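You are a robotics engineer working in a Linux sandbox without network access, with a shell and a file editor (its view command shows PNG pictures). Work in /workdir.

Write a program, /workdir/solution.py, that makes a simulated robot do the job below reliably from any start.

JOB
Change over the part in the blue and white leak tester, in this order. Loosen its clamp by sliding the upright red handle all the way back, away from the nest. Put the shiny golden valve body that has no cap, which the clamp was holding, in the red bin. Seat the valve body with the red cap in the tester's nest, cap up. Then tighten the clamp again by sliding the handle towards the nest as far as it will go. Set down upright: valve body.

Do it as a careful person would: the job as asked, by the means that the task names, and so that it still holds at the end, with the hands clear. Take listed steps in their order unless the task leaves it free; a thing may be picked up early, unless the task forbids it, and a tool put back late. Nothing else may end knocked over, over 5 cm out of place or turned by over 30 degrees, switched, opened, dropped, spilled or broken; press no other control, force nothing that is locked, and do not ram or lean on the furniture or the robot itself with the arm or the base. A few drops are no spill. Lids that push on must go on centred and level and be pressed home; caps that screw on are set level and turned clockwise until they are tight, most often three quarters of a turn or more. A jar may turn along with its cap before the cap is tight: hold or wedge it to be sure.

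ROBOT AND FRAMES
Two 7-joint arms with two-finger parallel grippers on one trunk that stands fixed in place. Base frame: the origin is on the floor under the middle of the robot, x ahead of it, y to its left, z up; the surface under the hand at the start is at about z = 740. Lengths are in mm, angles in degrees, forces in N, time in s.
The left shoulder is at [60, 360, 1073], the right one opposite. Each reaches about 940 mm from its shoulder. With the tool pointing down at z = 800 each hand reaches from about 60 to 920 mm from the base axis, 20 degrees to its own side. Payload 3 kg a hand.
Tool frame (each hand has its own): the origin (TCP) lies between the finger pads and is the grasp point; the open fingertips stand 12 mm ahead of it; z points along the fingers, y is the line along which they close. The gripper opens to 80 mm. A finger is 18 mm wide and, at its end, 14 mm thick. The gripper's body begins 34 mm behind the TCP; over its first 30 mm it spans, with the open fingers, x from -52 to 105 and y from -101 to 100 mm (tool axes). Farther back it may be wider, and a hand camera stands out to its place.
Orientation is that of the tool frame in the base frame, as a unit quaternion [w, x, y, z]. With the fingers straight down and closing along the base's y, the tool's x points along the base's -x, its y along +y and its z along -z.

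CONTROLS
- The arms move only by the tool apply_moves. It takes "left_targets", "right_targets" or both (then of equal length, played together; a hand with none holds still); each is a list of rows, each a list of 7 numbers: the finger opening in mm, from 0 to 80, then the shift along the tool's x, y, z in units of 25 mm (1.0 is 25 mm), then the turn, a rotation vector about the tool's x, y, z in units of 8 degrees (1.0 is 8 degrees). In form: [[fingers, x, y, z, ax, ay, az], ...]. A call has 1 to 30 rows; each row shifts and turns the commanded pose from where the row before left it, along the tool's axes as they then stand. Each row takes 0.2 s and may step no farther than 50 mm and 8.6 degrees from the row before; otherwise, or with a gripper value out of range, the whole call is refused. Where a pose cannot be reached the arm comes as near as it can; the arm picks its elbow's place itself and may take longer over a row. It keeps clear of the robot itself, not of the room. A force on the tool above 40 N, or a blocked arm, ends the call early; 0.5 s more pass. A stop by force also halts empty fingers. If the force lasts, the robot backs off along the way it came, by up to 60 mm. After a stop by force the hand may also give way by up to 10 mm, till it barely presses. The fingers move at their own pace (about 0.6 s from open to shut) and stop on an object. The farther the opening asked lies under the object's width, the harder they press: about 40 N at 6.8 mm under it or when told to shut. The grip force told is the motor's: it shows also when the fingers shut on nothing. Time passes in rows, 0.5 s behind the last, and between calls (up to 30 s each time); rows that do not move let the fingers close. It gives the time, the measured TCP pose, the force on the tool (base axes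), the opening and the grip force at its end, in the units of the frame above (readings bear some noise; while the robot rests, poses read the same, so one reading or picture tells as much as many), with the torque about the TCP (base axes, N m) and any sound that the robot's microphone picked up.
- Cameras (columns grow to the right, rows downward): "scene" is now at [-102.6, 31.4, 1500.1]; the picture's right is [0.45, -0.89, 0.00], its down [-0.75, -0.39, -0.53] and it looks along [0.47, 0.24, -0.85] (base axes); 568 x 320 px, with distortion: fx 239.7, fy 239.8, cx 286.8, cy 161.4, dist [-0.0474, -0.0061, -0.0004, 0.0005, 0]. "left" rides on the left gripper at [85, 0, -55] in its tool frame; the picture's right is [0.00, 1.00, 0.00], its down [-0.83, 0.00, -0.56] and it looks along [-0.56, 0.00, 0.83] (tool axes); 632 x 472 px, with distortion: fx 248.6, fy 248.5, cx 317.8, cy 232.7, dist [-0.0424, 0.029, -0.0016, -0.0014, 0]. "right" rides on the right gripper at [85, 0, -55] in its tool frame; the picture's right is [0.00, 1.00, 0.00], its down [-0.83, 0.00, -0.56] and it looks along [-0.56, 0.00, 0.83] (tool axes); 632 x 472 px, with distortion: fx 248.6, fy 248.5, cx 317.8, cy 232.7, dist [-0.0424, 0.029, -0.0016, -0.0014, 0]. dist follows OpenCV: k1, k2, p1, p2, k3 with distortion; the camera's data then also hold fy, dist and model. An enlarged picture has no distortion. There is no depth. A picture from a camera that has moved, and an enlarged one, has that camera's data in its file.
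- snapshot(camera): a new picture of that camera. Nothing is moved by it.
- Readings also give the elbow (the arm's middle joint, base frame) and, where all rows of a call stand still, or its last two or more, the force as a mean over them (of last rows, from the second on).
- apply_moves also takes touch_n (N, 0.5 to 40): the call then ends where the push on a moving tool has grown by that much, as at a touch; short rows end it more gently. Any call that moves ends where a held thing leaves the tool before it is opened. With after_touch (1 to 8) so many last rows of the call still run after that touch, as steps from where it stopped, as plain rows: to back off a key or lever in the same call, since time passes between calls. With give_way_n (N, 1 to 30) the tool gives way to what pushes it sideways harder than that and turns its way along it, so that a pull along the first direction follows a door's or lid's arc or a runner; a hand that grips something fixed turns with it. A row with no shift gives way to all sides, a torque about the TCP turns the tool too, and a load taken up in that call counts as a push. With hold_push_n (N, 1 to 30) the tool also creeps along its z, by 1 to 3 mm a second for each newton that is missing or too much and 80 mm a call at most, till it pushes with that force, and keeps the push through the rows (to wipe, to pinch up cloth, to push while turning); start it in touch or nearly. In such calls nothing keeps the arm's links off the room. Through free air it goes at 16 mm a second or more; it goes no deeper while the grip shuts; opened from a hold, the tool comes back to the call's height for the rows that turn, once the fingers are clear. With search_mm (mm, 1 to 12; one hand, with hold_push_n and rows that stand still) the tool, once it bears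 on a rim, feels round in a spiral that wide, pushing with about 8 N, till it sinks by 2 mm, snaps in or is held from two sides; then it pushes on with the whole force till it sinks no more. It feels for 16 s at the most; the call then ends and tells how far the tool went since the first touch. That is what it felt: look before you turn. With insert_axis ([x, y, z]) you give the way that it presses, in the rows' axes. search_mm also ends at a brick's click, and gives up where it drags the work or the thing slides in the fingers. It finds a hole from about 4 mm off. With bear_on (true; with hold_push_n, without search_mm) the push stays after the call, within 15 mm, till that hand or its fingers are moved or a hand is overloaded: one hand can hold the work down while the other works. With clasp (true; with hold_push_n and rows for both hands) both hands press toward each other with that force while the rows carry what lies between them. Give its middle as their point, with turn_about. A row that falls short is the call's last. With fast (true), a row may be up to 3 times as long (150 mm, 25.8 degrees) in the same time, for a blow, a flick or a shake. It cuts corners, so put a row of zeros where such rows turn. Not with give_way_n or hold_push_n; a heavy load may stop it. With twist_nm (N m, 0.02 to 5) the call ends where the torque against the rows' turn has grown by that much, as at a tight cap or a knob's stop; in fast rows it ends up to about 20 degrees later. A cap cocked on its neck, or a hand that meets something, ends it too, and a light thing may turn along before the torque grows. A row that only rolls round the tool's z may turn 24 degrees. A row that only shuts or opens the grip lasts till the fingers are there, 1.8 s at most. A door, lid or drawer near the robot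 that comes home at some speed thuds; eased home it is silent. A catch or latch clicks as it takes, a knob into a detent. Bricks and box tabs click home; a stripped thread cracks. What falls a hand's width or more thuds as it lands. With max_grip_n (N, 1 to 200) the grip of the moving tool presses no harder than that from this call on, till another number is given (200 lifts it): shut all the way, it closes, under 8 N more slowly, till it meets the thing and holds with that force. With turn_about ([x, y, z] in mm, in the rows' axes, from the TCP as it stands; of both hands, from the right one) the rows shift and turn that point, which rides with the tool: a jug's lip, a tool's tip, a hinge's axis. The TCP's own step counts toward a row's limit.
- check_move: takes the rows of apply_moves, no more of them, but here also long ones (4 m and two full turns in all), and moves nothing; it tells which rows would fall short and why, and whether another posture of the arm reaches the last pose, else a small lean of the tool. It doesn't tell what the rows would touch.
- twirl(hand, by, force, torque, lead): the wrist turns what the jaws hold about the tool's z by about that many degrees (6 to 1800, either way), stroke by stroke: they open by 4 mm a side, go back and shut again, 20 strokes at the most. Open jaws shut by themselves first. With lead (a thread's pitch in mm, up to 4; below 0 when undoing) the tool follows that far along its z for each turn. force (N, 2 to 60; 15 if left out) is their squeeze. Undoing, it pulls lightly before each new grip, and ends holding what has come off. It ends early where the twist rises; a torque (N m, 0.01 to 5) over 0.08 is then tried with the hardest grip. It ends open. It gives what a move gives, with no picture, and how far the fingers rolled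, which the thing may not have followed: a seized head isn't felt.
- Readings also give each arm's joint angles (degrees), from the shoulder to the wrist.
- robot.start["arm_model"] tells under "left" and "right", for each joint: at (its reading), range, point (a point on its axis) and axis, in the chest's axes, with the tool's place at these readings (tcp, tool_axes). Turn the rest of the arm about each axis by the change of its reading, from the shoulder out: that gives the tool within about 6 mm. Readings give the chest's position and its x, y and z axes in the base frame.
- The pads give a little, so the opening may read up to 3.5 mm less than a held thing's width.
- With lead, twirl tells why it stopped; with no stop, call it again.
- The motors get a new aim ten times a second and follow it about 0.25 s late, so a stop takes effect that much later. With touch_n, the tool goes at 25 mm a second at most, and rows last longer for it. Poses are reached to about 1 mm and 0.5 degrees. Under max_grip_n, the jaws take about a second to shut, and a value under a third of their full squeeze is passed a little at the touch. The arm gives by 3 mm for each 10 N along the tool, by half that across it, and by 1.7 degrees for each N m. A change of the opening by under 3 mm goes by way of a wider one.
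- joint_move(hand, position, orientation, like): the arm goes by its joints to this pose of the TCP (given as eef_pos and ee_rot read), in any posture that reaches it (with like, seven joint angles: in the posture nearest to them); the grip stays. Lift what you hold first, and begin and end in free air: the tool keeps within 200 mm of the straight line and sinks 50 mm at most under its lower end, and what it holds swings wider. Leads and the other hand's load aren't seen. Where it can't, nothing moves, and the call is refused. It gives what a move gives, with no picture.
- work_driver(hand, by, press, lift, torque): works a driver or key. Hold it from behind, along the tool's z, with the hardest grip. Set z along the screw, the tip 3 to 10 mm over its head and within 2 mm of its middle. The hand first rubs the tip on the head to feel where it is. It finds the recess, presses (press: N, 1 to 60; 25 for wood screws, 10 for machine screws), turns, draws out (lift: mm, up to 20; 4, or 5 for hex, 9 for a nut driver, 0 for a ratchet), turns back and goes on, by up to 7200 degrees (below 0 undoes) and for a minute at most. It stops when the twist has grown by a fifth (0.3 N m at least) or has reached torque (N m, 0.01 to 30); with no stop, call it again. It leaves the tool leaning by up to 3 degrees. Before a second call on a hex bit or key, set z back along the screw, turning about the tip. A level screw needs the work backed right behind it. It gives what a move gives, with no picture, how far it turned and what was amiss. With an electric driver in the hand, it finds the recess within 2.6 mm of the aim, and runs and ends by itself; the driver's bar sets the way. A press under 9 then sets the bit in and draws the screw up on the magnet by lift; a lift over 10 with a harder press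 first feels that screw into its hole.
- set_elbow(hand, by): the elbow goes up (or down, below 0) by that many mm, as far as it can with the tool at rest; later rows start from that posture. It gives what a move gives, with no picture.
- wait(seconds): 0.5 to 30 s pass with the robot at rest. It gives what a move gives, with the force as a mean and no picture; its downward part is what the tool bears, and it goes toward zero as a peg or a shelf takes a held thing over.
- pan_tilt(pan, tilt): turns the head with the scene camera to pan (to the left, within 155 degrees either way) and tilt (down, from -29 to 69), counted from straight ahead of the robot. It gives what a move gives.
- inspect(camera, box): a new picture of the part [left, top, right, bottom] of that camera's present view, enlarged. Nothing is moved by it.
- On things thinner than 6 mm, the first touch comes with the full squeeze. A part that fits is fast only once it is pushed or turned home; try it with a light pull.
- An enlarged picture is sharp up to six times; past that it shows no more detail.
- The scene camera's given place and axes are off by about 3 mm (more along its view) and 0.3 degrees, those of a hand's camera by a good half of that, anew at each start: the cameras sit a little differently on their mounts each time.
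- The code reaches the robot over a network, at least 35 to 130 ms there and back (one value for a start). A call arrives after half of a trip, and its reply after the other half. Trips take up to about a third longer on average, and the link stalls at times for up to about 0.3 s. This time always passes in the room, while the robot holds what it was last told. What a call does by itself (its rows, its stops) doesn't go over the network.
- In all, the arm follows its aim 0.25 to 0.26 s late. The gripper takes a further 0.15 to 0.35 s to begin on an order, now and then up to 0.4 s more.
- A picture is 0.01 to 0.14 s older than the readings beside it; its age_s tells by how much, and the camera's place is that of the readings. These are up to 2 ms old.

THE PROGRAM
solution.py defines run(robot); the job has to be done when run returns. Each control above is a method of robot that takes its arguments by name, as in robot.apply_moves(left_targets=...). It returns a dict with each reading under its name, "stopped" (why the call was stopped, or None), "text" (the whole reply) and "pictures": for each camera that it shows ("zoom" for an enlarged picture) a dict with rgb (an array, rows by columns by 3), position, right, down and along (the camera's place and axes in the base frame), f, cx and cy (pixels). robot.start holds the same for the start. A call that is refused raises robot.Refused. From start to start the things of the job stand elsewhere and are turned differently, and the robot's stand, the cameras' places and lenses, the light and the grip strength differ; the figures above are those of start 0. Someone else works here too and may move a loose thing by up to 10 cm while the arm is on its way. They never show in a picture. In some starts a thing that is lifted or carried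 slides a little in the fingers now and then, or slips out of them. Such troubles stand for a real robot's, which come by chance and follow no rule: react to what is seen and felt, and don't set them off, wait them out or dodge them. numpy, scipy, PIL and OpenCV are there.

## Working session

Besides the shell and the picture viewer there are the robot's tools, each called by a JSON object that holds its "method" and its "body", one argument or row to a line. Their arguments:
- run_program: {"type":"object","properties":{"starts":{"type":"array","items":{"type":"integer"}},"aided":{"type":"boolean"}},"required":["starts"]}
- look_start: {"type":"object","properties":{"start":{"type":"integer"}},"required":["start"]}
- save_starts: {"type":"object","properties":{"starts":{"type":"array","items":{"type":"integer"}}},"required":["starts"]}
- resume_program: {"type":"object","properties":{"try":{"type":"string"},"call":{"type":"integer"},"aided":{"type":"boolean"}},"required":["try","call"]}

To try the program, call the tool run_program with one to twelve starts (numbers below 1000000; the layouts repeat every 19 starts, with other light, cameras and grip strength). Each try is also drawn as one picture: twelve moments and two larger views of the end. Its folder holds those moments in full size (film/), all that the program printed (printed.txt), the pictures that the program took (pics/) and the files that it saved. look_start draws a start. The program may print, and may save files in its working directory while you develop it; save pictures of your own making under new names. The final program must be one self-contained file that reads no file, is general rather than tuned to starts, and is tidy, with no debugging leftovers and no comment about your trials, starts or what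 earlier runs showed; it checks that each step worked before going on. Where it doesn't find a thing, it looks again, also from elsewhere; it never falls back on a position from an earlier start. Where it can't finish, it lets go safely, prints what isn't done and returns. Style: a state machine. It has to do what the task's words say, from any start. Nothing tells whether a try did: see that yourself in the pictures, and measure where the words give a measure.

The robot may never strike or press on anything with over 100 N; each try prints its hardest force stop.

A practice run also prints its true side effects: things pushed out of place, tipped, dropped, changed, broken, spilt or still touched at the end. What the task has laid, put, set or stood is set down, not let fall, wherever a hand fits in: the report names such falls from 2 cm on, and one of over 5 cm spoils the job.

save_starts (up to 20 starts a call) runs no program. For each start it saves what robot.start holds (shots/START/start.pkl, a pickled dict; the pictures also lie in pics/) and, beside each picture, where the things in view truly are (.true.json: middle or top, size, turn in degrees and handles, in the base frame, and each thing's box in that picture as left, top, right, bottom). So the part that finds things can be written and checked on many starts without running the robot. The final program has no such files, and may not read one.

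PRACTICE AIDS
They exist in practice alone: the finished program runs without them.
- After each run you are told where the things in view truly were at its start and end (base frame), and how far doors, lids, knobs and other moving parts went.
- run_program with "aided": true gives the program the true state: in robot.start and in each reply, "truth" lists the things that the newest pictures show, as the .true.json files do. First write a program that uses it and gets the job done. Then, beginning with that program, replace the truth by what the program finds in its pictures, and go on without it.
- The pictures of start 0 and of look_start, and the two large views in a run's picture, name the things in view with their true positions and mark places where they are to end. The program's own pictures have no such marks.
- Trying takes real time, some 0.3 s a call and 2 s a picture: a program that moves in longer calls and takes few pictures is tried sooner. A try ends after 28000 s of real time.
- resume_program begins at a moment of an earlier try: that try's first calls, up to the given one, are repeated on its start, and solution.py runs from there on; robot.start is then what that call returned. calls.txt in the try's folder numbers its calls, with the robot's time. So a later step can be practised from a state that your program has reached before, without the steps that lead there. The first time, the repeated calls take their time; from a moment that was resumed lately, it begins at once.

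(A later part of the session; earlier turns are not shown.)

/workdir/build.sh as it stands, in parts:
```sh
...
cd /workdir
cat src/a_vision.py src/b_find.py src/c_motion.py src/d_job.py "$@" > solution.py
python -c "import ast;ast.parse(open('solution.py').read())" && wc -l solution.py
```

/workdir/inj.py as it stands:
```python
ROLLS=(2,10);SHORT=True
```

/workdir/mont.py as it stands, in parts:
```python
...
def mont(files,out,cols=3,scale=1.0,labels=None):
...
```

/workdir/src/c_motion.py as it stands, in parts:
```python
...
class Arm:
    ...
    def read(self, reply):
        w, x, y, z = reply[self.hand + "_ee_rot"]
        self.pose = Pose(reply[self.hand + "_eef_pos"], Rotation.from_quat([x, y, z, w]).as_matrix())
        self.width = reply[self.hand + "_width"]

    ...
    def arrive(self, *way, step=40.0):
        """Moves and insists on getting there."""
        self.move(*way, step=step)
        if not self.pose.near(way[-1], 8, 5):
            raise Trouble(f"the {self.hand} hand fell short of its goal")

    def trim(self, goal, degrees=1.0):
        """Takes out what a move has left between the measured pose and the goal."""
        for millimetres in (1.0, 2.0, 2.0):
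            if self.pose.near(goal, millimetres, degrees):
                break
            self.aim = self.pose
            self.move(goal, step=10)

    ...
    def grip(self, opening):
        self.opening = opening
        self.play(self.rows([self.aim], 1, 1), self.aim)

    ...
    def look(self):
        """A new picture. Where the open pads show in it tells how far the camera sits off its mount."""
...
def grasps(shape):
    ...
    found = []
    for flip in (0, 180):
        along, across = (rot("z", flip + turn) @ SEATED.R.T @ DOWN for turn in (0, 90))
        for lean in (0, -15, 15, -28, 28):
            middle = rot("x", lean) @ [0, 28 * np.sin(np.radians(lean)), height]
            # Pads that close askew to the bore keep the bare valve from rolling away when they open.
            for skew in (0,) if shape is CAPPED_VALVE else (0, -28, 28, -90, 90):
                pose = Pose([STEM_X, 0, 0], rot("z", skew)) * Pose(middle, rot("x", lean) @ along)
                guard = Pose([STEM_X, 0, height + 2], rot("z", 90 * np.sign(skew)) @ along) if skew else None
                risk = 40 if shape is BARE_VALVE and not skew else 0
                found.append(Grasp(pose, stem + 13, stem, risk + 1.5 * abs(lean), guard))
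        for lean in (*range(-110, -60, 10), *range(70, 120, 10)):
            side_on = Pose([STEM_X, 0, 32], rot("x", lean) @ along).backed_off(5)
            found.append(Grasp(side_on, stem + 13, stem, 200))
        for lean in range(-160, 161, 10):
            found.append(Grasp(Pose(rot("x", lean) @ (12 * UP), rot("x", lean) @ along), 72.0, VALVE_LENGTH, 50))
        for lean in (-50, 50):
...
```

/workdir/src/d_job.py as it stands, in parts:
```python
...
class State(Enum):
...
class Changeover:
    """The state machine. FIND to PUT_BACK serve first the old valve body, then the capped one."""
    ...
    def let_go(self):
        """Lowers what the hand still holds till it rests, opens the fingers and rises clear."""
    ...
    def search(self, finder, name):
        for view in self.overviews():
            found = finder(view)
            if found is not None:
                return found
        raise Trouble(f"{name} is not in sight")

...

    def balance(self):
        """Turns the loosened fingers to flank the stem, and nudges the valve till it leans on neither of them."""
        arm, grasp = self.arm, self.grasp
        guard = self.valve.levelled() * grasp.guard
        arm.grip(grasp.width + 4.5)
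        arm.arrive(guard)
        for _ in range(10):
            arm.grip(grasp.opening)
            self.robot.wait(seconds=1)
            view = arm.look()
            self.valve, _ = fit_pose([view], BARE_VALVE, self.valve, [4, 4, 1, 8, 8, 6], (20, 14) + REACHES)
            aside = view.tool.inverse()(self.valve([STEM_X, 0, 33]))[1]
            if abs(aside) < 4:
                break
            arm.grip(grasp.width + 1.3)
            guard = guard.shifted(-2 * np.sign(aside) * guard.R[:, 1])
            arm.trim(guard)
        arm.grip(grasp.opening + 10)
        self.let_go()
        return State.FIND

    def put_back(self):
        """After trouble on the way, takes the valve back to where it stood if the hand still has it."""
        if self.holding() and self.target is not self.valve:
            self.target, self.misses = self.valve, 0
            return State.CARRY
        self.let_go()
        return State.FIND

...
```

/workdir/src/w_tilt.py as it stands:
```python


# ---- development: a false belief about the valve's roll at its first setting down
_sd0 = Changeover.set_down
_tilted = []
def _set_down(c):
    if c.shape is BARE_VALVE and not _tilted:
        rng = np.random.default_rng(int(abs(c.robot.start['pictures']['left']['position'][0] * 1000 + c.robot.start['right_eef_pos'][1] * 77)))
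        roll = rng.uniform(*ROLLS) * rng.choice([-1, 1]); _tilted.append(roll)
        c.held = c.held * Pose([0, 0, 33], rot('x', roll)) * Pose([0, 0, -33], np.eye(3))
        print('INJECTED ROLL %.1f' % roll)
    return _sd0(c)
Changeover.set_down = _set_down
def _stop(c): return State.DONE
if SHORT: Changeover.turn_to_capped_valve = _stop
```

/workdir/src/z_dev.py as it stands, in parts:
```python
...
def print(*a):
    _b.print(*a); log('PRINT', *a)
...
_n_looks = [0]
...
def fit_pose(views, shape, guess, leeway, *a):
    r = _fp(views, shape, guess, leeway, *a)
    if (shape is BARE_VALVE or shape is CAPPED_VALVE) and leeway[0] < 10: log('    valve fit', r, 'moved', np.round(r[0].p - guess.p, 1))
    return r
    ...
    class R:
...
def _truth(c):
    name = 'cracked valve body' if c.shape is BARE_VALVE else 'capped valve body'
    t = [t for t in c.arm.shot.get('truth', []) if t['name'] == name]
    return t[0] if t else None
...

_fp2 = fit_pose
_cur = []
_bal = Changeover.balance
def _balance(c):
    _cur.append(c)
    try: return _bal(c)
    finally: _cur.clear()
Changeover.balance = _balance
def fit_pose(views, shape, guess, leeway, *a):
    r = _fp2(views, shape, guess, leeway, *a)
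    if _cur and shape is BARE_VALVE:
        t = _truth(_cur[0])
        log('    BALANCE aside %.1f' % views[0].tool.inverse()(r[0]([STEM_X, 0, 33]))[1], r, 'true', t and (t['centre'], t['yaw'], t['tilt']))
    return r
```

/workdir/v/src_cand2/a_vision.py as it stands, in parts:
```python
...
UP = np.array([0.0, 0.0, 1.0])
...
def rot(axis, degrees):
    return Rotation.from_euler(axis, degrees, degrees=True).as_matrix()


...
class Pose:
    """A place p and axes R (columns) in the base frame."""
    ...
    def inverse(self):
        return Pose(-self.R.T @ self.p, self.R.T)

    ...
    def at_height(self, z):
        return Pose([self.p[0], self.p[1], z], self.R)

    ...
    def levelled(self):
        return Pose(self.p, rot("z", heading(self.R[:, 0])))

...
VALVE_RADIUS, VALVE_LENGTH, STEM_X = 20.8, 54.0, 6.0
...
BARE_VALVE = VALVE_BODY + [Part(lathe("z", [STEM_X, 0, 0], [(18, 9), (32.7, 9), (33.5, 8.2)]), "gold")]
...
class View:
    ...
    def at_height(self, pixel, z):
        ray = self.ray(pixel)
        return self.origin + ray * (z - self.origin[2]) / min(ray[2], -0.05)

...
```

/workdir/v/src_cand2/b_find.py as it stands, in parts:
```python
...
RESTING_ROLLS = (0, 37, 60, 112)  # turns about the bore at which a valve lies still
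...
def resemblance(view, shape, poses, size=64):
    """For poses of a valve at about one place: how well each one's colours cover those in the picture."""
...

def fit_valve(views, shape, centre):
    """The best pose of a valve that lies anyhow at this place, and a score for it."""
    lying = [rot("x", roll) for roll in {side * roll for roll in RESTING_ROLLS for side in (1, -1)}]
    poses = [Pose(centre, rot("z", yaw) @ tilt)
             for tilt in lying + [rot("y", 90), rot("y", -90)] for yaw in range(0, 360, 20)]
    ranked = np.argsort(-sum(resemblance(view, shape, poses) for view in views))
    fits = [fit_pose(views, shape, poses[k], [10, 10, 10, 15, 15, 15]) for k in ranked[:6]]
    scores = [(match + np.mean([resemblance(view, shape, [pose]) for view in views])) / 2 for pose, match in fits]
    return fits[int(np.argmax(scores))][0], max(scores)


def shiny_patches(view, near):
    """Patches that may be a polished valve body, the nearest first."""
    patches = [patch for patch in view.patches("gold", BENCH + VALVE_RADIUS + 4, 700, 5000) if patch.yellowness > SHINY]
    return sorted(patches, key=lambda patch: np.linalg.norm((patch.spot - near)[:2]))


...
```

```bash
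cd /workdir && for d in runs/050_*; do echo == $d; grep "BALANCE\|INJ\|EXAMINED\|chose\|PRINT" $d/log.txt | cut -c1-150 | tail -n +2; done
```

```text
== runs/050_start52
  34.9     chose True left 30.70 pick yaw 27 lean 0 target ([524.6 -35.1 764.8] yaw -150.2 tilt 0.0) put yaw -32 lean 0
  50.7 PRINT INJECTED ROLL -3.0
  66.0 BALANCE valve ([524.7 -35.4 765.2] yaw -150.1 tilt 0.1)
  71.2     BALANCE aside -2.0 [([525.2 -37.2 765.5] yaw -150.1 tilt 0.7), 0.88] true [[525.00, -38.00, 771.00], -150.00, 0]
  81.8     EXAMINED ([525.6 -37.1 765.2] yaw -149.7 tilt 1.3) true [[525.00, -38.00, 771.00], -150.00, 0]
  81.8 PRINT Not done: seat the capped valve body in the nest; tighten the clamp
== runs/050_start60
  32.6     chose True left 30.70 pick yaw 27 lean 0 target ([607.3 -77.2 764.8] yaw -179.9 tilt 0.0) put yaw -62 lean 0
  46.9 PRINT INJECTED ROLL -7.0
  57.5 BALANCE valve ([607.3 -77.2 765.3] yaw 179.9 tilt 0.2)
  62.6     BALANCE aside -7.0 [([615.9 -81.4 765.2] yaw -163.2 tilt 2.5), 0.61] true [[615.00, -82.00, 771.00], -153.00, 1]
  67.5     BALANCE aside -6.5 [([617.3 -78.7 764.9] yaw -153.1 tilt 0.2), 0.87] true [[617.00, -79.00, 771.00], -152.00, 0]
  73.0     BALANCE aside -6.5 [([616.9 -77.1 764.9] yaw -150.7 tilt 0.1), 0.89] true [[616.00, -77.00, 771.00], -150.00, 0]
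  78.3     BALANCE aside -5.8 [([616.3 -72.8 764.7] yaw -145.7 tilt 0.2), 0.89] true [[616.00, -73.00, 771.00], -145.00, 0]
  83.0     BALANCE aside -5.9 [([615.4 -72.  765.2] yaw -153.3 tilt 1.6), 0.90] true [[614.00, -71.00, 771.00], -153.00, 0]
  87.9     BALANCE aside -4.8 [([615.6 -69.5 765.1] yaw -152.3 tilt 0.2), 0.88] true [[615.00, -69.00, 771.00], -152.00, 0]
  92.8     BALANCE aside -6.1 [([615.1 -69.1 765.1] yaw -155.0 tilt 0.5), 0.93] true [[615.00, -69.00, 771.00], -155.00, 0]
  98.8     BALANCE aside -0.4 [([614.1 -61.6 765.1] yaw -151.3 tilt 1.0), 0.92] true [[614.00, -61.00, 771.00], -151.00, 0]
 108.0     EXAMINED ([613.8 -61.7 763.7] yaw -150.6 tilt 0.5) true [[614.00, -61.00, 771.00], -151.00, 0]
 108.0 PRINT Not done: seat the capped valve body in the nest; tighten the clamp
== runs/050_start61
  36.6     chose True left 30.70 pick yaw 27 lean 0 target ([ 363.  -240.8  764.8] yaw -119.7 tilt 0.0) put yaw -2 lean 0
  57.0 PRINT INJECTED ROLL 8.9
  70.3 BALANCE valve ([ 362.9 -240.3  764.1] yaw -119.5 tilt 0.1)
  75.5     BALANCE aside 7.6 [([ 353.6 -242.   765. ] yaw -111.9 tilt 1.7), 0.87] true [[353.00, -243.00, 771.00], -112.00, 1]
  81.1     BALANCE aside 2.6 [([ 360.8 -245.1  765.4] yaw -113.7 tilt 2.6), 0.86] true [[360.00, -245.00, 771.00], -114.00, 0]
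  91.6     EXAMINED ([ 360.6 -246.3  764.7] yaw -114.6 tilt 1.0) true [[360.00, -245.00, 771.00], -114.00, 0]
  91.6 PRINT Not done: seat the capped valve body in the nest; tighten the clamp
== runs/050_start68
  32.9     chose True left 30.70 pick yaw 27 lean 0 target ([ 636.2 -142.7  764.8] yaw -119.9 tilt 0.0) put yaw -2 lean 0
  51.1 PRINT INJECTED ROLL 6.4
  66.0 BALANCE valve ([ 635.9 -142.4  764.4] yaw -119.8 tilt 0.1)
  70.6     BALANCE aside 5.1 [([ 628.4 -142.8  765. ] yaw -115.3 tilt 1.8), 0.90] true [[628.00, -144.00, 771.00], -115.00, 0]
  75.5     BALANCE aside 6.3 [([ 628.3 -143.5  765.5] yaw -114.5 tilt 1.4), 0.92] true [[628.00, -144.00, 771.00], -115.00, 1]
  80.0 PRINT BALANCE: stopped in row 2 (left hand): the held thing left the tool; the commanded pose is now the measured one
  88.0     EXAMINED ([ 610.9 -136.4  764.2] yaw -116.7 tilt 51.1) true [[606.00, -134.00, 769.00], -117.00, 55]
  93.1     chose False left
  93.1 PRINT The old valve body lies in the red bin, where the hand cannot stand it upright.
  93.1 PRINT Not done: put the old valve body in the red bin; seat the capped valve body in the nest; tighten the clamp
== runs/050_start69
  36.0     chose True left 30.70 pick yaw 27 lean 0 target ([ 315.9 -216.3  764.8] yaw -150.1 tilt 0.0) put yaw -32 lean 0
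  53.4 PRINT INJECTED ROLL -10.0
  64.4 BALANCE valve ([ 315.5 -216.   764.7] yaw -150.4 tilt 0.0)
  69.1     BALANCE aside -4.9 [([ 323.4 -217.6  765.2] yaw -132.0 tilt 5.5), 0.81] true [[322.00, -218.00, 772.00], -131.00, 5]
  74.2     BALANCE aside -5.2 [([ 323.3 -216.2  765.3] yaw -131.5 tilt 4.6), 0.83] true [[322.00, -217.00, 772.00], -131.00, 4]
  79.5     BALANCE aside -4.0 [([ 323.  -213.3  765.6] yaw -131.2 tilt 5.9), 0.84] true [[322.00, -214.00, 772.00], -130.00, 6]
  85.7     BALANCE aside -5.4 [([ 322.9 -210.7  765.4] yaw -132.0 tilt 3.8), 0.85] true [[322.00, -211.00, 772.00], -131.00, 3]
  90.9     BALANCE aside -5.8 [([ 322.5 -209.   765.6] yaw -132.6 tilt 3.4), 0.87] true [[322.00, -209.00, 772.00], -132.00, 4]
  96.1     BALANCE aside -6.3 [([ 323.  -206.7  765.6] yaw -132.0 tilt 2.5), 0.91] true [[322.00, -207.00, 771.00], -131.00, 2]
 100.9     BALANCE aside -7.0 [([ 323.2 -204.5  765.7] yaw -138.8 tilt 0.9), 0.91] true [[323.00, -204.00, 771.00], -138.00, 1]
 106.2     BALANCE aside -6.9 [([ 322.7 -203.1  765.6] yaw -140.7 tilt 1.6), 0.89] true [[322.00, -203.00, 771.00], -140.00, 1]
 111.2     BALANCE aside -7.3 [([ 322.5 -202.   765.7] yaw -141.8 tilt 2.4), 0.91] true [[322.00, -202.00, 771.00], -141.00, 2]
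 116.8     BALANCE aside -7.7 [([ 322.6 -200.3  765.8] yaw -144.1 tilt 2.4), 0.91] true [[322.00, -200.00, 771.00], -143.00, 2]
 128.6     EXAMINED ([ 323.3 -200.   765.7] yaw -144.6 tilt 0.4) true [[323.00, -200.00, 772.00], -144.00, 1]
 128.6 PRINT Not done: seat the capped valve body in the nest; tighten the clamp
== runs/050_start70
  36.2     chose True left 30.70 pick yaw 27 lean 0 target ([ 300.7 -119.3  764.8] yaw -179.9 tilt 0.0) put yaw -62 lean 0
  53.6 PRINT INJECTED ROLL -9.2
  66.1 BALANCE valve ([ 300.5 -119.2  765.6] yaw -180.0 tilt 0.4)
  70.8     BALANCE aside -4.4 [([ 303.  -121.9  766.2] yaw -166.4 tilt 2.3), 0.56] true [[301.00, -119.00, 771.00], -162.00, 20]
  74.9 PRINT BALANCE: stopped in row 1 (left hand): the held thing left the tool; the commanded pose is now the measured one
  81.6     EXAMINED ([ 306.2 -143.6  764.4] yaw -165.1 tilt 80.4) true [[308.00, -149.00, 766.00], -164.00, 84]
  89.1     chose False left
  89.1 PRINT The old valve body lies in the red bin, where the hand cannot stand it upright.
  89.1 PRINT Not done: put the old valve body in the red bin; seat the capped valve body in the nest; tighten the clamp
```

```bash
cd /workdir && sed -n '/ BALANCE valve/,$p' runs/050_start69/log.txt | grep -v "valve fit\|cpu\|look" | cut -c1-150 | head -24; sed -n '/ BALANCE valve/,$p' runs/050_start68/log.txt | grep -v "valve fit\|cpu\|look" | cut -c1-150 | head -14; ls runs/050_start69/pics | tail -30; cat mont.py
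```

```text
  64.4 BALANCE valve ([ 315.5 -216.   764.7] yaw -150.4 tilt 0.0)
  65.7     l 1 to [ 310.2 -219.   798.9] yaw -32 lean 10 err [-0.1 -0.3  0.3] w 22.70 F [-0.20, -0.50, 0.30]  
  68.1     l 9 to [ 310.3 -219.   799.7] yaw 30 lean 0 err [-0.7  0.6  0.1] w 22.60 F [-0.10, 0.00, 0.30]  
  69.1     l 1 to [ 310.3 -219.   799.7] yaw 30 lean 0 err [-0.6  0.6  0.1] w 30.40 F [0.20, -1.40, -0.70]  
  69.1     BALANCE aside -4.9 [([ 323.4 -217.6  765.2] yaw -132.0 tilt 5.5), 0.81] true [[322.00, -218.00, 772.00], -131.00, 5]
  72.0     l 1 to [ 310.3 -219.   799.7] yaw 30 lean 0 err [-0.6  0.5  0.3] w 19.80 F [-0.40, -0.40, -0.40]  
  73.0     l 2 to [ 309.3 -217.2  799.7] yaw 30 lean 0 err [ 0.  -0.7 -0. ] w 20.00 F [0.60, -1.40, 2.90]  
  74.2     l 1 to [ 309.3 -217.2  799.7] yaw 30 lean 0 err [ 0.2 -0.1 -0.5] w 30.90 F [0.90, -0.10, 1.20]  
  74.2     BALANCE aside -5.2 [([ 323.3 -216.2  765.3] yaw -131.5 tilt 4.6), 0.83] true [[322.00, -217.00, 772.00], -131.00, 4]
  77.2     l 1 to [ 309.3 -217.2  799.7] yaw 30 lean 0 err [ 0.  -0.6  0.1] w 20.00 F [-0.60, -0.50, 2.00]  
  78.2     l 2 to [ 308.3 -215.5  799.7] yaw 30 lean 0 err [ 0.  -0.  -0.1] w 20.40 F [-1.00, -0.70, 3.30]  
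  79.5     l 1 to [ 308.3 -215.5  799.7] yaw 30 lean 0 err [ 0.3  0.1 -0.6] w 31.50 F [0.60, 0.40, 3.10]  
  79.5     BALANCE aside -4.0 [([ 323.  -213.3  765.6] yaw -131.2 tilt 5.9), 0.84] true [[322.00, -214.00, 772.00], -130.00, 6]
  83.1     l 1 to [ 308.3 -215.5  799.7] yaw 30 lean 0 err [ 0.3 -0.3 -0.2] w 19.90 F [0.80, -1.10, 2.30]  
  84.2     l 2 to [ 307.3 -213.7  799.7] yaw 30 lean 0 err [-0.2  0.3  0.2] w 20.10 F [0.60, 0.00, 0.80]  
  85.7     l 1 to [ 307.3 -213.7  799.7] yaw 30 lean 0 err [-0.1  0.3  0.2] w 31.30 F [-0.50, -0.30, 0.70]  
  85.7     BALANCE aside -5.4 [([ 322.9 -210.7  765.4] yaw -132.0 tilt 3.8), 0.85] true [[322.00, -211.00, 772.00], -131.00, 3]
  88.7     l 1 to [ 307.3 -213.7  799.7] yaw 30 lean 0 err [-0.2  0.1  0.5] w 19.90 F [-0.80, -0.90, 0.50]  
  89.7     l 2 to [ 306.3 -212.   799.7] yaw 30 lean 0 err [-0.4  0.5 -0.1] w 20.00 F [0.60, -0.20, 2.90]  
  90.9     l 1 to [ 306.3 -212.   799.7] yaw 30 lean 0 err [-0.2  0.3 -0.9] w 30.80 F [0.60, 0.20, 1.10]  
  90.9     BALANCE aside -5.8 [([ 322.5 -209.   765.6] yaw -132.6 tilt 3.4), 0.87] true [[322.00, -209.00, 772.00], -132.00, 4]
  93.9     l 1 to [ 306.3 -212.   799.7] yaw 30 lean 0 err [-0.6 -0.2 -0. ] w 19.70 F [0.20, -0.30, 2.10]  
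  94.9     l 2 to [ 305.3 -210.3  799.7] yaw 30 lean 0 err [-0.1  0.3 -0.1] w 19.70 F [-0.30, -0.80, 3.10]  
  96.1     l 1 to [ 305.3 -210.3  799.7] yaw 30 lean 0 err [ 0.1  0.3 -1.1] w 31.00 F [1.20, 0.20, 0.20]  
  66.0 BALANCE valve ([ 635.9 -142.4  764.4] yaw -119.8 tilt 0.1)
  67.2     l 1 to [ 632.7 -147.4  798.7] yaw -2 lean 6 err [0.1 0.  0.1] w 22.50 F [-0.70, 0.80, 0.10]  
  69.6     l 9 to [ 632.9 -147.6  799.4] yaw 60 lean 0 err [-0.4 -0.3  0.4] w 22.50 F [-0.50, -0.20, -0.80]  
  70.6     l 1 to [ 632.9 -147.6  799.4] yaw 60 lean 0 err [-0.4 -0.2  0.4] w 30.60 F [0.40, -0.30, -0.70]  
  70.6     BALANCE aside 5.1 [([ 628.4 -142.8  765. ] yaw -115.3 tilt 1.8), 0.90] true [[628.00, -144.00, 771.00], -115.00, 0]
  73.4     l 1 to [ 632.9 -147.6  799.4] yaw 60 lean 0 err [-0.5 -0.2  0.3] w 19.90 F [0.40, 0.70, 0.50]  
  74.4     l 2 to [ 634.7 -148.6  799.4] yaw 60 lean 0 err [-0.6  0.9  0.3] w 19.20 F [-0.80, 0.30, -0.20]  
  75.5     l 1 to [ 634.7 -148.6  799.4] yaw 60 lean 0 err [-0.7  0.9  0.2] w 30.50 F [-0.80, -0.60, 0.20]  
  75.5     BALANCE aside 6.3 [([ 628.3 -143.5  765.5] yaw -114.5 tilt 1.4), 0.92] true [[628.00, -144.00, 771.00], -115.00, 1]
  78.5     l 1 to [ 634.7 -148.6  799.4] yaw 60 lean 0 err [-0.1  0.8  0.4] w 19.20 F [-0.70, 0.40, -0.90]  
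  80.0 PRINT BALANCE: stopped in row 2 (left hand): the held thing left the tool; the commanded pose is now the measured one
  82.2     l 8 to [ 635.6 -150.   920. ] yaw 60 lean 0 err [-0.2  0.5 -0.3] w 18.80 F [-0.80, 0.20, 0.10]  
  82.2 FIND valve ([ 628.3 -143.5  765.5] yaw -114.5 tilt 1.4)
  85.8     l 11 to [ 548.3 -143.5  930. ] yaw -0 lean 0 err [ 0.8 -0.1  0.6] w 79.90 F [0.10, 0.10, 0.60]  
039_left.json
039_left.png
041_left.json
041_left.png
044_left.json
044_left.png
057_left.json
057_left.png
063_left.json
063_left.png
069_left.json
069_left.png
075_left.json
075_left.png
081_left.json
081_left.png
087_left.json
087_left.png
092_left.json
092_left.png
098_left.json
098_left.png
104_left.json
104_left.png
110_left.json
110_left.png
117_left.json
117_left.png
119_left.json
119_left.png
import sys,cv2,numpy as np
def mont(files,out,cols=3,scale=1.0,labels=None):
    ims=[cv2.imread(f) if isinstance(f,str) else f for f in files]
    ims=[cv2.resize(i,None,fx=scale,fy=scale,interpolation=cv2.INTER_CUBIC if scale>1 else cv2.INTER_AREA) for i in ims]
    h=max(i.shape[0] for i in ims);w=max(i.shape[1] for i in ims)
    rows=(len(ims)+cols-1)//cols
    M=np.zeros((rows*h,cols*w,3),np.uint8)
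    for k,i in enumerate(ims):
        r,c=divmod(k,cols);M[r*h:r*h+i.shape[0],c*w:c*w+i.shape[1]]=i
        if labels: cv2.putText(M,str(labels[k]),(c*w+4,r*h+16),0,0.55,(0,255,255),2)
    cv2.imwrite(out,M)
if __name__=='__main__':
    mont(sys.argv[4:],sys.argv[1],int(sys.argv[2]),float(sys.argv[3]),labels=[f.split('/')[-1][:14] for f in sys.argv[4:]])
```

```bash
cd /workdir && python - <<'E'
import cv2,glob
from mont import mont
fs=[f'runs/050_start69/pics/{n}_left.png' for n in ('041','057','063','069')]
def sel(d):
    return sorted(glob.glob(f'runs/050_start{d}/pics/*_left.png'))
for d in (68,70,60): print(d,[f[-12:-9] for f in sel(d)])
import re
def bal(d,k):
    log=open(f'runs/050_start{d}/log.txt').read().split('\n')
    n=[int(re.search(r'look (\d+)',log[i-2] if 'look' in log[i-2] else log[i-1]).group(1)) for i,l in enumerate(log) if 'BALANCE aside' in l]
    return sel(d)[n[k]]
fs+= [bal(68,0),bal(68,1),bal(70,0),bal(60,0),bal(60,2)]
mont([cv2.imread(f)[130:400,150:490] for f in fs],'v/a.png',3,1.25,[f[14:16]+f[-13:-9] for f in fs])
E
```

```text
68 ['000', '003', '006', '008', '010', '022', '024', '026', '030', '036', '038', '041', '043', '058', '063', '070', '072', '075', '077']
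70 ['000', '003', '006', '008', '010', '013', '025', '027', '029', '033', '039', '041', '044', '059', '064', '067', '069', '071', '074']
60 ['000', '003', '006', '008', '010', '022', '024', '026', '030', '035', '037', '040', '053', '058', '064', '070', '076', '082', '088', '094', '099', '101']
```

View /workdir/v/a.png

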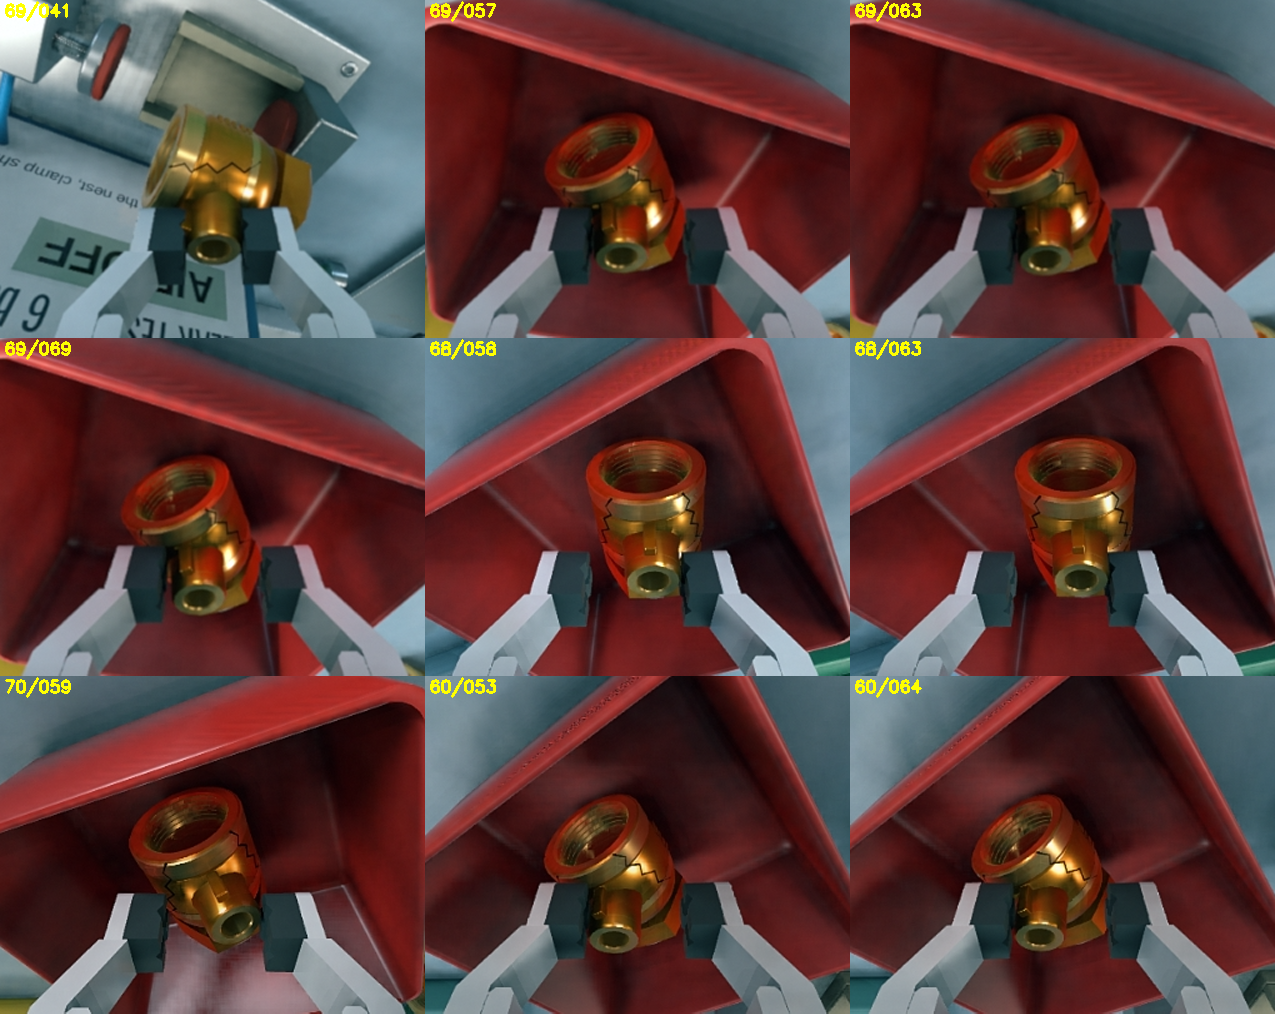

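```bash
cd /workdir && python - <<'E'
p='src/c_motion.py'; s=open(p).read()
s=s.replace("guard = Pose([STEM_X, 0, height + 2],","guard = Pose([STEM_X, 0, height + 5],"); open(p,'w').write(s)

p='src/b_find.py'; s=open(p).read()
old=s[s.index('def fit_valve('):s.index('def shiny_patches')]
new='''def best_fit(views, shape, poses, leeway):
    """Refines the likeliest of these poses of a valve; returns the best result and a score for it."""
    ranked = np.argsort(-sum(resemblance(view, shape, poses) for view in views))
    fits = [fit_pose(views, shape, poses[k], leeway) for k in ranked[:6]]
    scores = [(match + np.mean([resemblance(view, shape, [pose]) for view in views])) / 2 for pose, match in fits]
    return fits[int(np.argmax(scores))][0], max(scores)


def fit_valve(views, shape, centre):
    """The best pose of a valve that lies anyhow at this place, and a score for it."""
    lying = [rot("x", roll) for roll in {side * roll for roll in RESTING_ROLLS for side in (1, -1)}]
    poses = [Pose(centre, rot("z", yaw) @ tilt)
             for tilt in lying + [rot("y", 90), rot("y", -90)] for yaw in range(0, 360, 20)]
    return best_fit(views, shape, poses, [10, 10, 10, 15, 15, 15])


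def rolled(valve, degrees):
    """The pose of a valve after it has rolled this far on a level surface."""
    way = np.cross(valve.R[:, 0], UP) * VALVE_RADIUS * np.radians(degrees)
    return Pose(valve.p + way, valve.R @ rot("x", degrees))


def roll_of(valve):
    return np.degrees(np.arctan2(valve.R[2, 1], valve.R[2, 2]))


def fit_settled_valve(view, before):
    """The pose of the bare valve after it may have rolled, slid and swivelled a little."""
    poses = [rolled(before.levelled() * Pose([x, y, 0], rot("z", yaw)), roll)
             for x in (-5, 0, 5) for y in (-6, 0, 6) for yaw in (-24, -12, 0, 12, 24) for roll in (-18, -9, 0, 9, 18)]
    return best_fit([view], BARE_VALVE, poses, [5, 5, 1, 8, 8, 8])[0]


'''
s=s.replace(old,new); open(p,'w').write(s)

p='src/d_job.py'; s=open(p).read()
old=s[s.index('    def balance(self):'):s.index('    def put_back(self):')]
new='''    def balance(self):
        """Turns the loosened fingers to flank the stem, and rolls the valve back till it leans on neither."""
        arm, grasp = self.arm, self.grasp
        guard = self.valve.levelled() * grasp.guard
        arm.grip(grasp.width + 4.5)
        arm.arrive(arm.aim.at_height(guard.p[2]), guard)
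        bias = 0.0
        for attempt in range(8):
            arm.grip(grasp.opening)
            self.robot.wait(seconds=1)
            view = arm.look()
            self.valve = fit_settled_valve(view, self.valve)
            if abs(view.tool.inverse()(self.valve([STEM_X, 0, 33]))[1]) < 4:
                break
            roll = roll_of(self.valve)
            leans = abs(roll) > 3.5
            bias += 0.8 * np.sign(roll) * (leans and attempt > 0)
            guard = rolled(self.valve, -roll - bias).levelled() * grasp.guard
            arm.trim(guard.at_height(arm.aim.p[2]))
            if leans:
                arm.grip(grasp.width + 1.5)
        arm.grip(grasp.opening + 10)
        self.let_go()
        return State.FIND

'''
s=s.replace(old,new); open(p,'w').write(s)

p='src/z_dev.py'; s=open(p).read()
s=s[:s.index('_fp2 = fit_pose')]
s=s.replace("and leeway[0] < 10:","and leeway[0] < 10 and leeway[0] != 5:")
s+='''_cur = []
_bal = Changeover.balance
def _balance(c):
    _cur[:] = [c]
    return _bal(c)
Changeover.balance = _balance
_fsv = fit_settled_valve
def fit_settled_valve(view, before):
    r = _fsv(view, before); t = _truth(_cur[0]); o = view.tool.inverse()(r([STEM_X, 0, 33]))
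    log('    BAL look %d' % _n_looks[0], 'stem %.1f %.1f' % (o[0], o[1]), 'roll %.1f' % roll_of(r), r, 'true', t and (t['centre'], t['yaw'], t['tilt']))
    return r
'''
open(p,'w').write(s)
E
./build.sh src/z_dev.py inj.py src/w_tilt.py
```

```text
1290 solution.py
```

{"method": "run_program", "body": {
  "starts": [60,61,68,69,70],
  "aided": true
}}

```text
start 60: the program ran to its end; ended at 77 s after 54 calls; force stops 0; side effects: none; picture: runs/051_start60/film.png
truly, at the start (base frame, mm): tester clamp middle [740.0, -5.0, 811.0], slid to 27.0 (shut 0.0, open 35.0); cracked valve body middle [740.0, 85.0, 795.0], turned -90.0 degrees; scrap bin middle [607.0, -76.0, 770.0], turned 37.0 degrees; capped valve body middle [400.0, 30.0, 767.0], turned -90.0 degrees; leak tester nest top [740.0, 85.0, 768.0], turned -90.0 degrees; press lever middle [812.0, -290.0, 1095.0], turned to -0.0 degrees (shut 0.0, open 100.0); press ram middle [800.0, -240.0, 966.0], slid to 0.0 (shut 0.0, open 42.0); air valve lever middle [850.0, 74.0, 924.0], turned to 0.0 degrees (shut 0.0, open 90.0); finished parts tray middle [555.0, 150.0, 750.0], turned -90.0 degrees; brass valve blank middle [595.0, 350.0, 771.0], turned -88.0 degrees; rework bin middle [530.0, -300.0, 770.0], turned -88.0 degrees; marking punch middle [800.0, -240.0, 867.0], slid to -0.0 (shut 0.0, open 5.0); brass valve blank middle [525.0, 420.0, 771.0], turned -96.0 degrees; red dust cap middle [400.0, 24.0, 791.0], turned -90.0 degrees; bench scale tare button middle [739.0, 375.0, 759.0], slid to -0.0 (shut 0.0, open 2.0); test button middle [850.0, -20.0, 897.0], slid to -0.0 (shut 0.0, open 4.0)
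truly, at the end (base frame, mm): tester clamp middle [740.0, -32.0, 811.0], slid to -0.0 (shut 0.0, open 35.0); cracked valve body middle [608.0, -82.0, 771.0], turned -180.0 degrees; scrap bin middle [607.0, -76.0, 770.0], turned 37.0 degrees; capped valve body middle [400.0, 30.0, 767.0], turned -90.0 degrees; leak tester nest top [740.0, 85.0, 768.0], turned -90.0 degrees; test button middle [850.0, -20.0, 897.0], slid to -0.0 (shut 0.0, open 4.0); press ram middle [800.0, -240.0, 966.0], slid to 0.0 (shut 0.0, open 42.0); rework bin middle [530.0, -300.0, 770.0], turned -88.0 degrees; press lever middle [812.0, -290.0, 1095.0], turned to -0.0 degrees (shut 0.0, open 100.0); red dust cap middle [400.0, 24.0, 791.0], turned -90.0 degrees; finished parts tray middle [555.0, 150.0, 750.0], turned -90.0 degrees; small spray bottle trigger middle [295.0, -720.0, 920.0], turned to -0.0 degrees (shut 0.0, open 20.0); small spray bottle middle [300.0, -690.0, 852.0], turned 80.0 degrees; sponge middle [530.0, -480.0, 756.0]; oil jug middle [620.0, -665.0, 812.0], turned 10.0 degrees; brush switch middle [747.0, -480.0, 780.0], turned to -30.0 degrees (shut -30.0, open 30.0)
truly, parts that move: tester clamp slides from 0 (shut) to 35 (open) mm: 27 at the start, -0 to 27 on the way, -0 at the end; press lever turns from 0 (shut) to 100 (open) degrees: -0 at the start, -0 to -0 on the way, -0 at the end; press ram slides from 0 (shut) to 42 (open) mm: 0 at the start, 0 to 0 on the way, 0 at the end; air valve lever turns from 0 (shut) to 90 (open) degrees: 0 at the start, 0 to 0 on the way, 0 at the end; marking punch slides from 0 (shut) to 5 (open) mm: -0 at the start, -0 to -0 on the way, -0 at the end; bench scale tare button slides from 0 (shut) to 2 (open) mm: -0 at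 the start, -0 to -0 on the way, -0 at the end; test button slides from 0 (shut) to 4 (open) mm: -0 at the start, -0 to -0 on the way, -0 at the end; small spray bottle trigger turns from 0 (shut) to 20 (open) degrees: -0 at the start, -0 to -0 on the way, -0 at the end
INJECTED ROLL -7.0
Not done: seat the capped valve body in the nest; tighten the clamp

start 61: the program ran to its end; ended at 87 s after 59 calls; force stops 0; side effects: none; picture: runs/051_start61/film.png
truly, at the start (base frame, mm): tester clamp middle [740.0, 45.0, 811.0], slid to 27.0 (shut 0.0, open 35.0); cracked valve body middle [740.0, 135.0, 795.0], turned -90.0 degrees; scrap bin middle [363.0, -240.0, 770.0], turned 114.0 degrees; capped valve body middle [400.0, 80.0, 767.0], turned -90.0 degrees; leak tester nest top [740.0, 135.0, 768.0], turned -90.0 degrees; press lever middle [812.0, -240.0, 1095.0], turned to -0.0 degrees (shut 0.0, open 100.0); press ram middle [800.0, -190.0, 966.0], slid to 0.0 (shut 0.0, open 42.0); finished parts tray middle [555.0, 200.0, 750.0], turned -90.0 degrees; red dust cap middle [400.0, 74.0, 791.0], turned -90.0 degrees; marking punch middle [800.0, -190.0, 867.0], slid to -0.0 (shut 0.0, open 5.0); brass valve blank middle [595.0, 400.0, 771.0], turned -88.0 degrees; deburring brush middle [870.0, -430.0, 883.0], turned to 0.0 degrees (shut 0.0, open 360.0); rework bin middle [530.0, -250.0, 770.0], turned -88.0 degrees; brush switch middle [747.0, -430.0, 780.0], turned to -30.0 degrees (shut -30.0, open 30.0); sponge middle [530.0, -430.0, 756.0]; brass valve blank middle [525.0, 470.0, 771.0], turned -96.0 degrees
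truly, at the end (base frame, mm): tester clamp middle [740.0, 18.0, 811.0], slid to -0.0 (shut 0.0, open 35.0); cracked valve body middle [356.0, -242.0, 771.0], turned -59.0 degrees; scrap bin middle [363.0, -240.0, 770.0], turned 114.0 degrees; capped valve body middle [400.0, 80.0, 767.0], turned -90.0 degrees; leak tester nest top [740.0, 135.0, 768.0], turned -90.0 degrees; rework bin middle [530.0, -250.0, 770.0], turned -88.0 degrees; sponge middle [530.0, -430.0, 756.0]; small spray bottle trigger middle [295.0, -670.0, 920.0], turned to -0.0 degrees (shut 0.0, open 20.0); red dust cap middle [400.0, 74.0, 791.0], turned -90.0 degrees; small spray bottle middle [300.0, -640.0, 852.0], turned 80.0 degrees; press ram middle [800.0, -190.0, 966.0], slid to 0.0 (shut 0.0, open 42.0); oil jug middle [620.0, -615.0, 812.0], turned 10.0 degrees; brush switch middle [747.0, -430.0, 780.0], turned to -30.0 degrees (shut -30.0, open 30.0); press lever middle [812.0, -240.0, 1095.0], turned to -0.0 degrees (shut 0.0, open 100.0)
truly, parts that move: tester clamp slides from 0 (shut) to 35 (open) mm: 27 at the start, -0 to 27.8 on the way, -0 at the end; press lever turns from 0 (shut) to 100 (open) degrees: -0 at the start, -0 to -0 on the way, -0 at the end; press ram slides from 0 (shut) to 42 (open) mm: 0 at the start, 0 to 0 on the way, 0 at the end; marking punch slides from 0 (shut) to 5 (open) mm: -0 at the start, -0 to -0 on the way, -0 at the end; deburring brush turns from 0 (shut) to 360 (open) degrees: 0 at the start, 0 to 0 on the way, 0 at the end; brush switch turns from -30 (shut) to 30 (open) degrees: -30 at the start, -30 to -30 on the way, -30 at the end; air valve lever turns from 0 (shut) to 90 (open) degrees: 0 at the start, 0 to 0 on the way, 0 at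 the end; test button slides from 0 (shut) to 4 (open) mm: -0 at the start, -0 to -0 on the way, -0 at the end
INJECTED ROLL 8.9
Not done: seat the capped valve body in the nest; tighten the clamp

start 68: the program ran to its end; ended at 100 s after 69 calls; force stops 0; side effects: none; picture: runs/051_start68/film.png
truly, at the start (base frame, mm): tester clamp middle [740.0, -5.0, 811.0], slid to 27.0 (shut 0.0, open 35.0); cracked valve body middle [740.0, 85.0, 795.0], turned -90.0 degrees; scrap bin middle [637.0, -143.0, 770.0], turned -90.0 degrees; capped valve body middle [400.0, 30.0, 767.0], turned -90.0 degrees; leak tester nest top [740.0, 85.0, 768.0], turned -90.0 degrees; press lever middle [812.0, -290.0, 1095.0], turned to -0.0 degrees (shut 0.0, open 100.0); press ram middle [800.0, -240.0, 966.0], slid to 0.0 (shut 0.0, open 42.0); air valve lever middle [850.0, 74.0, 924.0], turned to 0.0 degrees (shut 0.0, open 90.0); marking punch middle [800.0, -240.0, 867.0], slid to -0.0 (shut 0.0, open 5.0); rework bin middle [530.0, -300.0, 770.0], turned -88.0 degrees; finished parts tray middle [555.0, 150.0, 750.0], turned -90.0 degrees; brass valve blank middle [595.0, 350.0, 771.0], turned -88.0 degrees; test button middle [850.0, -20.0, 897.0], slid to -0.0 (shut 0.0, open 4.0); sponge middle [530.0, -480.0, 756.0]; bench scale tare button middle [739.0, 375.0, 759.0], slid to -0.0 (shut 0.0, open 2.0); brush switch middle [747.0, -480.0, 780.0], turned to -30.0 degrees (shut -30.0, open 30.0)
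truly, at the end (base frame, mm): tester clamp middle [740.0, -32.0, 811.0], slid to -0.0 (shut 0.0, open 35.0); cracked valve body middle [670.0, -166.0, 763.0], turned -112.0 degrees; scrap bin middle [639.0, -143.0, 770.0], turned -90.0 degrees; capped valve body middle [400.0, 30.0, 767.0], turned -90.0 degrees; leak tester nest top [740.0, 85.0, 768.0], turned -90.0 degrees; red dust cap middle [400.0, 24.0, 791.0], turned -90.0 degrees; small spray bottle trigger middle [295.0, -720.0, 920.0], turned to -0.0 degrees (shut 0.0, open 20.0); finished parts tray middle [555.0, 150.0, 750.0], turned -90.0 degrees; air valve lever middle [850.0, 74.0, 924.0], turned to 0.0 degrees (shut 0.0, open 90.0); small spray bottle middle [300.0, -690.0, 852.0], turned 80.0 degrees; sponge middle [530.0, -480.0, 756.0]; test button middle [850.0, -20.0, 897.0], slid to -0.0 (shut 0.0, open 4.0); oil jug middle [620.0, -665.0, 812.0], turned 10.0 degrees; rework bin middle [530.0, -300.0, 770.0], turned -88.0 degrees; press ram middle [800.0, -240.0, 966.0], slid to 0.0 (shut 0.0, open 42.0); brass valve blank middle [595.0, 350.0, 771.0], turned -88.0 degrees
truly, parts that move: tester clamp slides from 0 (shut) to 35 (open) mm: 27 at the start, -0 to 27 on the way, -0 at the end; press lever turns from 0 (shut) to 100 (open) degrees: -0 at the start, -0 to -0 on the way, -0 at the end; press ram slides from 0 (shut) to 42 (open) mm: 0 at the start, 0 to 0 on the way, 0 at the end; air valve lever turns from 0 (shut) to 90 (open) degrees: 0 at the start, 0 to 0 on the way, 0 at the end; marking punch slides from 0 (shut) to 5 (open) mm: -0 at the start, -0 to -0 on the way, -0 at the end; test button slides from 0 (shut) to 4 (open) mm: -0 at the start, -0 to -0 on the way,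 -0 at the end; bench scale tare button slides from 0 (shut) to 2 (open) mm: -0 at the start, -0 to -0 on the way, -0 at the end; brush switch turns from -30 (shut) to 30 (open) degrees: -30 at the start, -30 to -30 on the way, -30 at the end
INJECTED ROLL 6.4
The old valve body lies in the red bin, where the hand cannot stand it upright.
Not done: put the old valve body in the red bin; seat the capped valve body in the nest; tighten the clamp

start 69: the program ran to its end; ended at 86 s after 57 calls; force stops 0; side effects: none; picture: runs/051_start69/film.png
truly, at the start (base frame, mm): tester clamp middle [740.0, -5.0, 811.0], slid to 27.0 (shut 0.0, open 35.0); cracked valve body middle [740.0, 85.0, 795.0], turned -90.0 degrees; scrap bin middle [316.0, -217.0, 770.0], turned 101.0 degrees; capped valve body middle [400.0, 30.0, 767.0], turned -90.0 degrees; leak tester nest top [740.0, 85.0, 768.0], turned -90.0 degrees; air valve lever middle [850.0, 74.0, 924.0], turned to 0.0 degrees (shut 0.0, open 90.0); press lever middle [812.0, -290.0, 1095.0], turned to -0.0 degrees (shut 0.0, open 100.0); press ram middle [800.0, -240.0, 966.0], slid to 0.0 (shut 0.0, open 42.0); test button middle [850.0, -20.0, 897.0], slid to -0.0 (shut 0.0, open 4.0); rework bin middle [530.0, -300.0, 770.0], turned -88.0 degrees; finished parts tray middle [555.0, 150.0, 750.0], turned -90.0 degrees; marking punch middle [800.0, -240.0, 867.0], slid to -0.0 (shut 0.0, open 5.0); brass valve blank middle [595.0, 350.0, 771.0], turned -88.0 degrees; bench scale tare button middle [739.0, 375.0, 759.0], slid to -0.0 (shut 0.0, open 2.0); sponge middle [530.0, -480.0, 756.0]; red dust cap middle [400.0, 24.0, 791.0], turned -90.0 degrees
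truly, at the end (base frame, mm): tester clamp middle [740.0, -32.0, 811.0], slid to -0.0 (shut 0.0, open 35.0); cracked valve body middle [322.0, -221.0, 771.0], turned -132.0 degrees; scrap bin middle [316.0, -217.0, 770.0], turned 101.0 degrees; capped valve body middle [400.0, 30.0, 767.0], turned -90.0 degrees; leak tester nest top [740.0, 85.0, 768.0], turned -90.0 degrees; rework bin middle [530.0, -300.0, 770.0], turned -88.0 degrees; red dust cap middle [400.0, 24.0, 791.0], turned -90.0 degrees; small spray bottle trigger middle [295.0, -720.0, 920.0], turned to -0.0 degrees (shut 0.0, open 20.0); sponge middle [530.0, -480.0, 756.0]; small spray bottle middle [300.0, -690.0, 852.0], turned 80.0 degrees; oil jug middle [620.0, -665.0, 812.0], turned 10.0 degrees; press ram middle [800.0, -240.0, 966.0], slid to 0.0 (shut 0.0, open 42.0)
truly, parts that move: tester clamp slides from 0 (shut) to 35 (open) mm: 27 at the start, -0 to 27.2 on the way, -0 at the end; air valve lever turns from 0 (shut) to 90 (open) degrees: 0 at the start, 0 to 0 on the way, 0 at the end; press lever turns from 0 (shut) to 100 (open) degrees: -0 at the start, -0 to -0 on the way, -0 at the end; press ram slides from 0 (shut) to 42 (open) mm: 0 at the start, 0 to 0 on the way, 0 at the end; test button slides from 0 (shut) to 4 (open) mm: -0 at the start, -0 to -0 on the way, -0 at the end; marking punch slides from 0 (shut) to 5 (open) mm: -0 at the start, -0 to -0 on the way, -0 at the end; bench scale tare button slides from 0 (shut) to 2 (open) mm: -0 at the start, -0 to -0 on the way, -0 at the end; small spray bottle trigger turns from 0 (shut) to 20 (open) degrees: -0 at the start, -0 to -0 on the way, -0 at the end
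INJECTED ROLL -10.0
Not done: seat the capped valve body in the nest; tighten the clamp

start 70: the program ran to its end; ended at 83 s after 57 calls; force stops 0; side effects: none; picture: runs/051_start70/film.png
truly, at the start (base frame, mm): tester clamp middle [740.0, -5.0, 811.0], slid to 27.0 (shut 0.0, open 35.0); cracked valve body middle [740.0, 85.0, 795.0], turned -90.0 degrees; scrap bin middle [300.0, -119.0, 770.0], turned -160.0 degrees; capped valve body middle [400.0, 30.0, 767.0], turned -90.0 degrees; leak tester nest top [740.0, 85.0, 768.0], turned -90.0 degrees; air valve lever middle [850.0, 74.0, 924.0], turned to 0.0 degrees (shut 0.0, open 90.0); press lever middle [812.0, -290.0, 1095.0], turned to -0.0 degrees (shut 0.0, open 100.0); finished parts tray middle [555.0, 150.0, 750.0], turned -90.0 degrees; press ram middle [800.0, -240.0, 966.0], slid to 0.0 (shut 0.0, open 42.0); brass valve blank middle [595.0, 350.0, 771.0], turned -88.0 degrees; rework bin middle [530.0, -300.0, 770.0], turned -88.0 degrees; marking punch middle [800.0, -240.0, 867.0], slid to -0.0 (shut 0.0, open 5.0); bench scale tare button middle [739.0, 375.0, 759.0], slid to -0.0 (shut 0.0, open 2.0); brass valve blank middle [525.0, 420.0, 771.0], turned -96.0 degrees; blank tray middle [560.0, 420.0, 750.0], turned -90.0 degrees; red dust cap middle [400.0, 24.0, 791.0], turned -90.0 degrees
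truly, at the end (base frame, mm): tester clamp middle [740.0, -32.0, 811.0], slid to -0.0 (shut 0.0, open 35.0); cracked valve body middle [302.0, -125.0, 771.0], turned -158.0 degrees; scrap bin middle [300.0, -119.0, 770.0], turned -160.0 degrees; capped valve body middle [400.0, 30.0, 767.0], turned -90.0 degrees; leak tester nest top [740.0, 85.0, 768.0], turned -90.0 degrees; red dust cap middle [400.0, 24.0, 791.0], turned -90.0 degrees; rework bin middle [530.0, -300.0, 770.0], turned -88.0 degrees; small spray bottle trigger middle [295.0, -720.0, 920.0], turned to -0.0 degrees (shut 0.0, open 20.0); small spray bottle middle [300.0, -690.0, 852.0], turned 80.0 degrees; finished parts tray middle [555.0, 150.0, 750.0], turned -90.0 degrees; sponge middle [530.0, -480.0, 756.0]; oil jug middle [620.0, -665.0, 812.0], turned 10.0 degrees
truly, parts that move: tester clamp slides from 0 (shut) to 35 (open) mm: 27 at the start, -0 to 27 on the way, -0 at the end; air valve lever turns from 0 (shut) to 90 (open) degrees: 0 at the start, 0 to 0 on the way, 0 at the end; press lever turns from 0 (shut) to 100 (open) degrees: -0 at the start, -0 to -0 on the way, -0 at the end; press ram slides from 0 (shut) to 42 (open) mm: 0 at the start, 0 to 0 on the way, 0 at the end; marking punch slides from 0 (shut) to 5 (open) mm: -0 at the start, -0 to -0 on the way, -0 at the end; bench scale tare button slides from 0 (shut) to 2 (open) mm: -0 at the start, -0 to -0 on the way, -0 at the end; test button slides from 0 (shut) to 4 (open) mm: -0 at the start, -0 to -0 on the way, -0 at the end; small spray bottle trigger turns from 0 (shut) to 20 (open) degrees: -0 at the start, -0 to -0 on the way, -0 at the end
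INJECTED ROLL -9.2
Not done: seat the capped valve body in the nest; tighten the clamp
```

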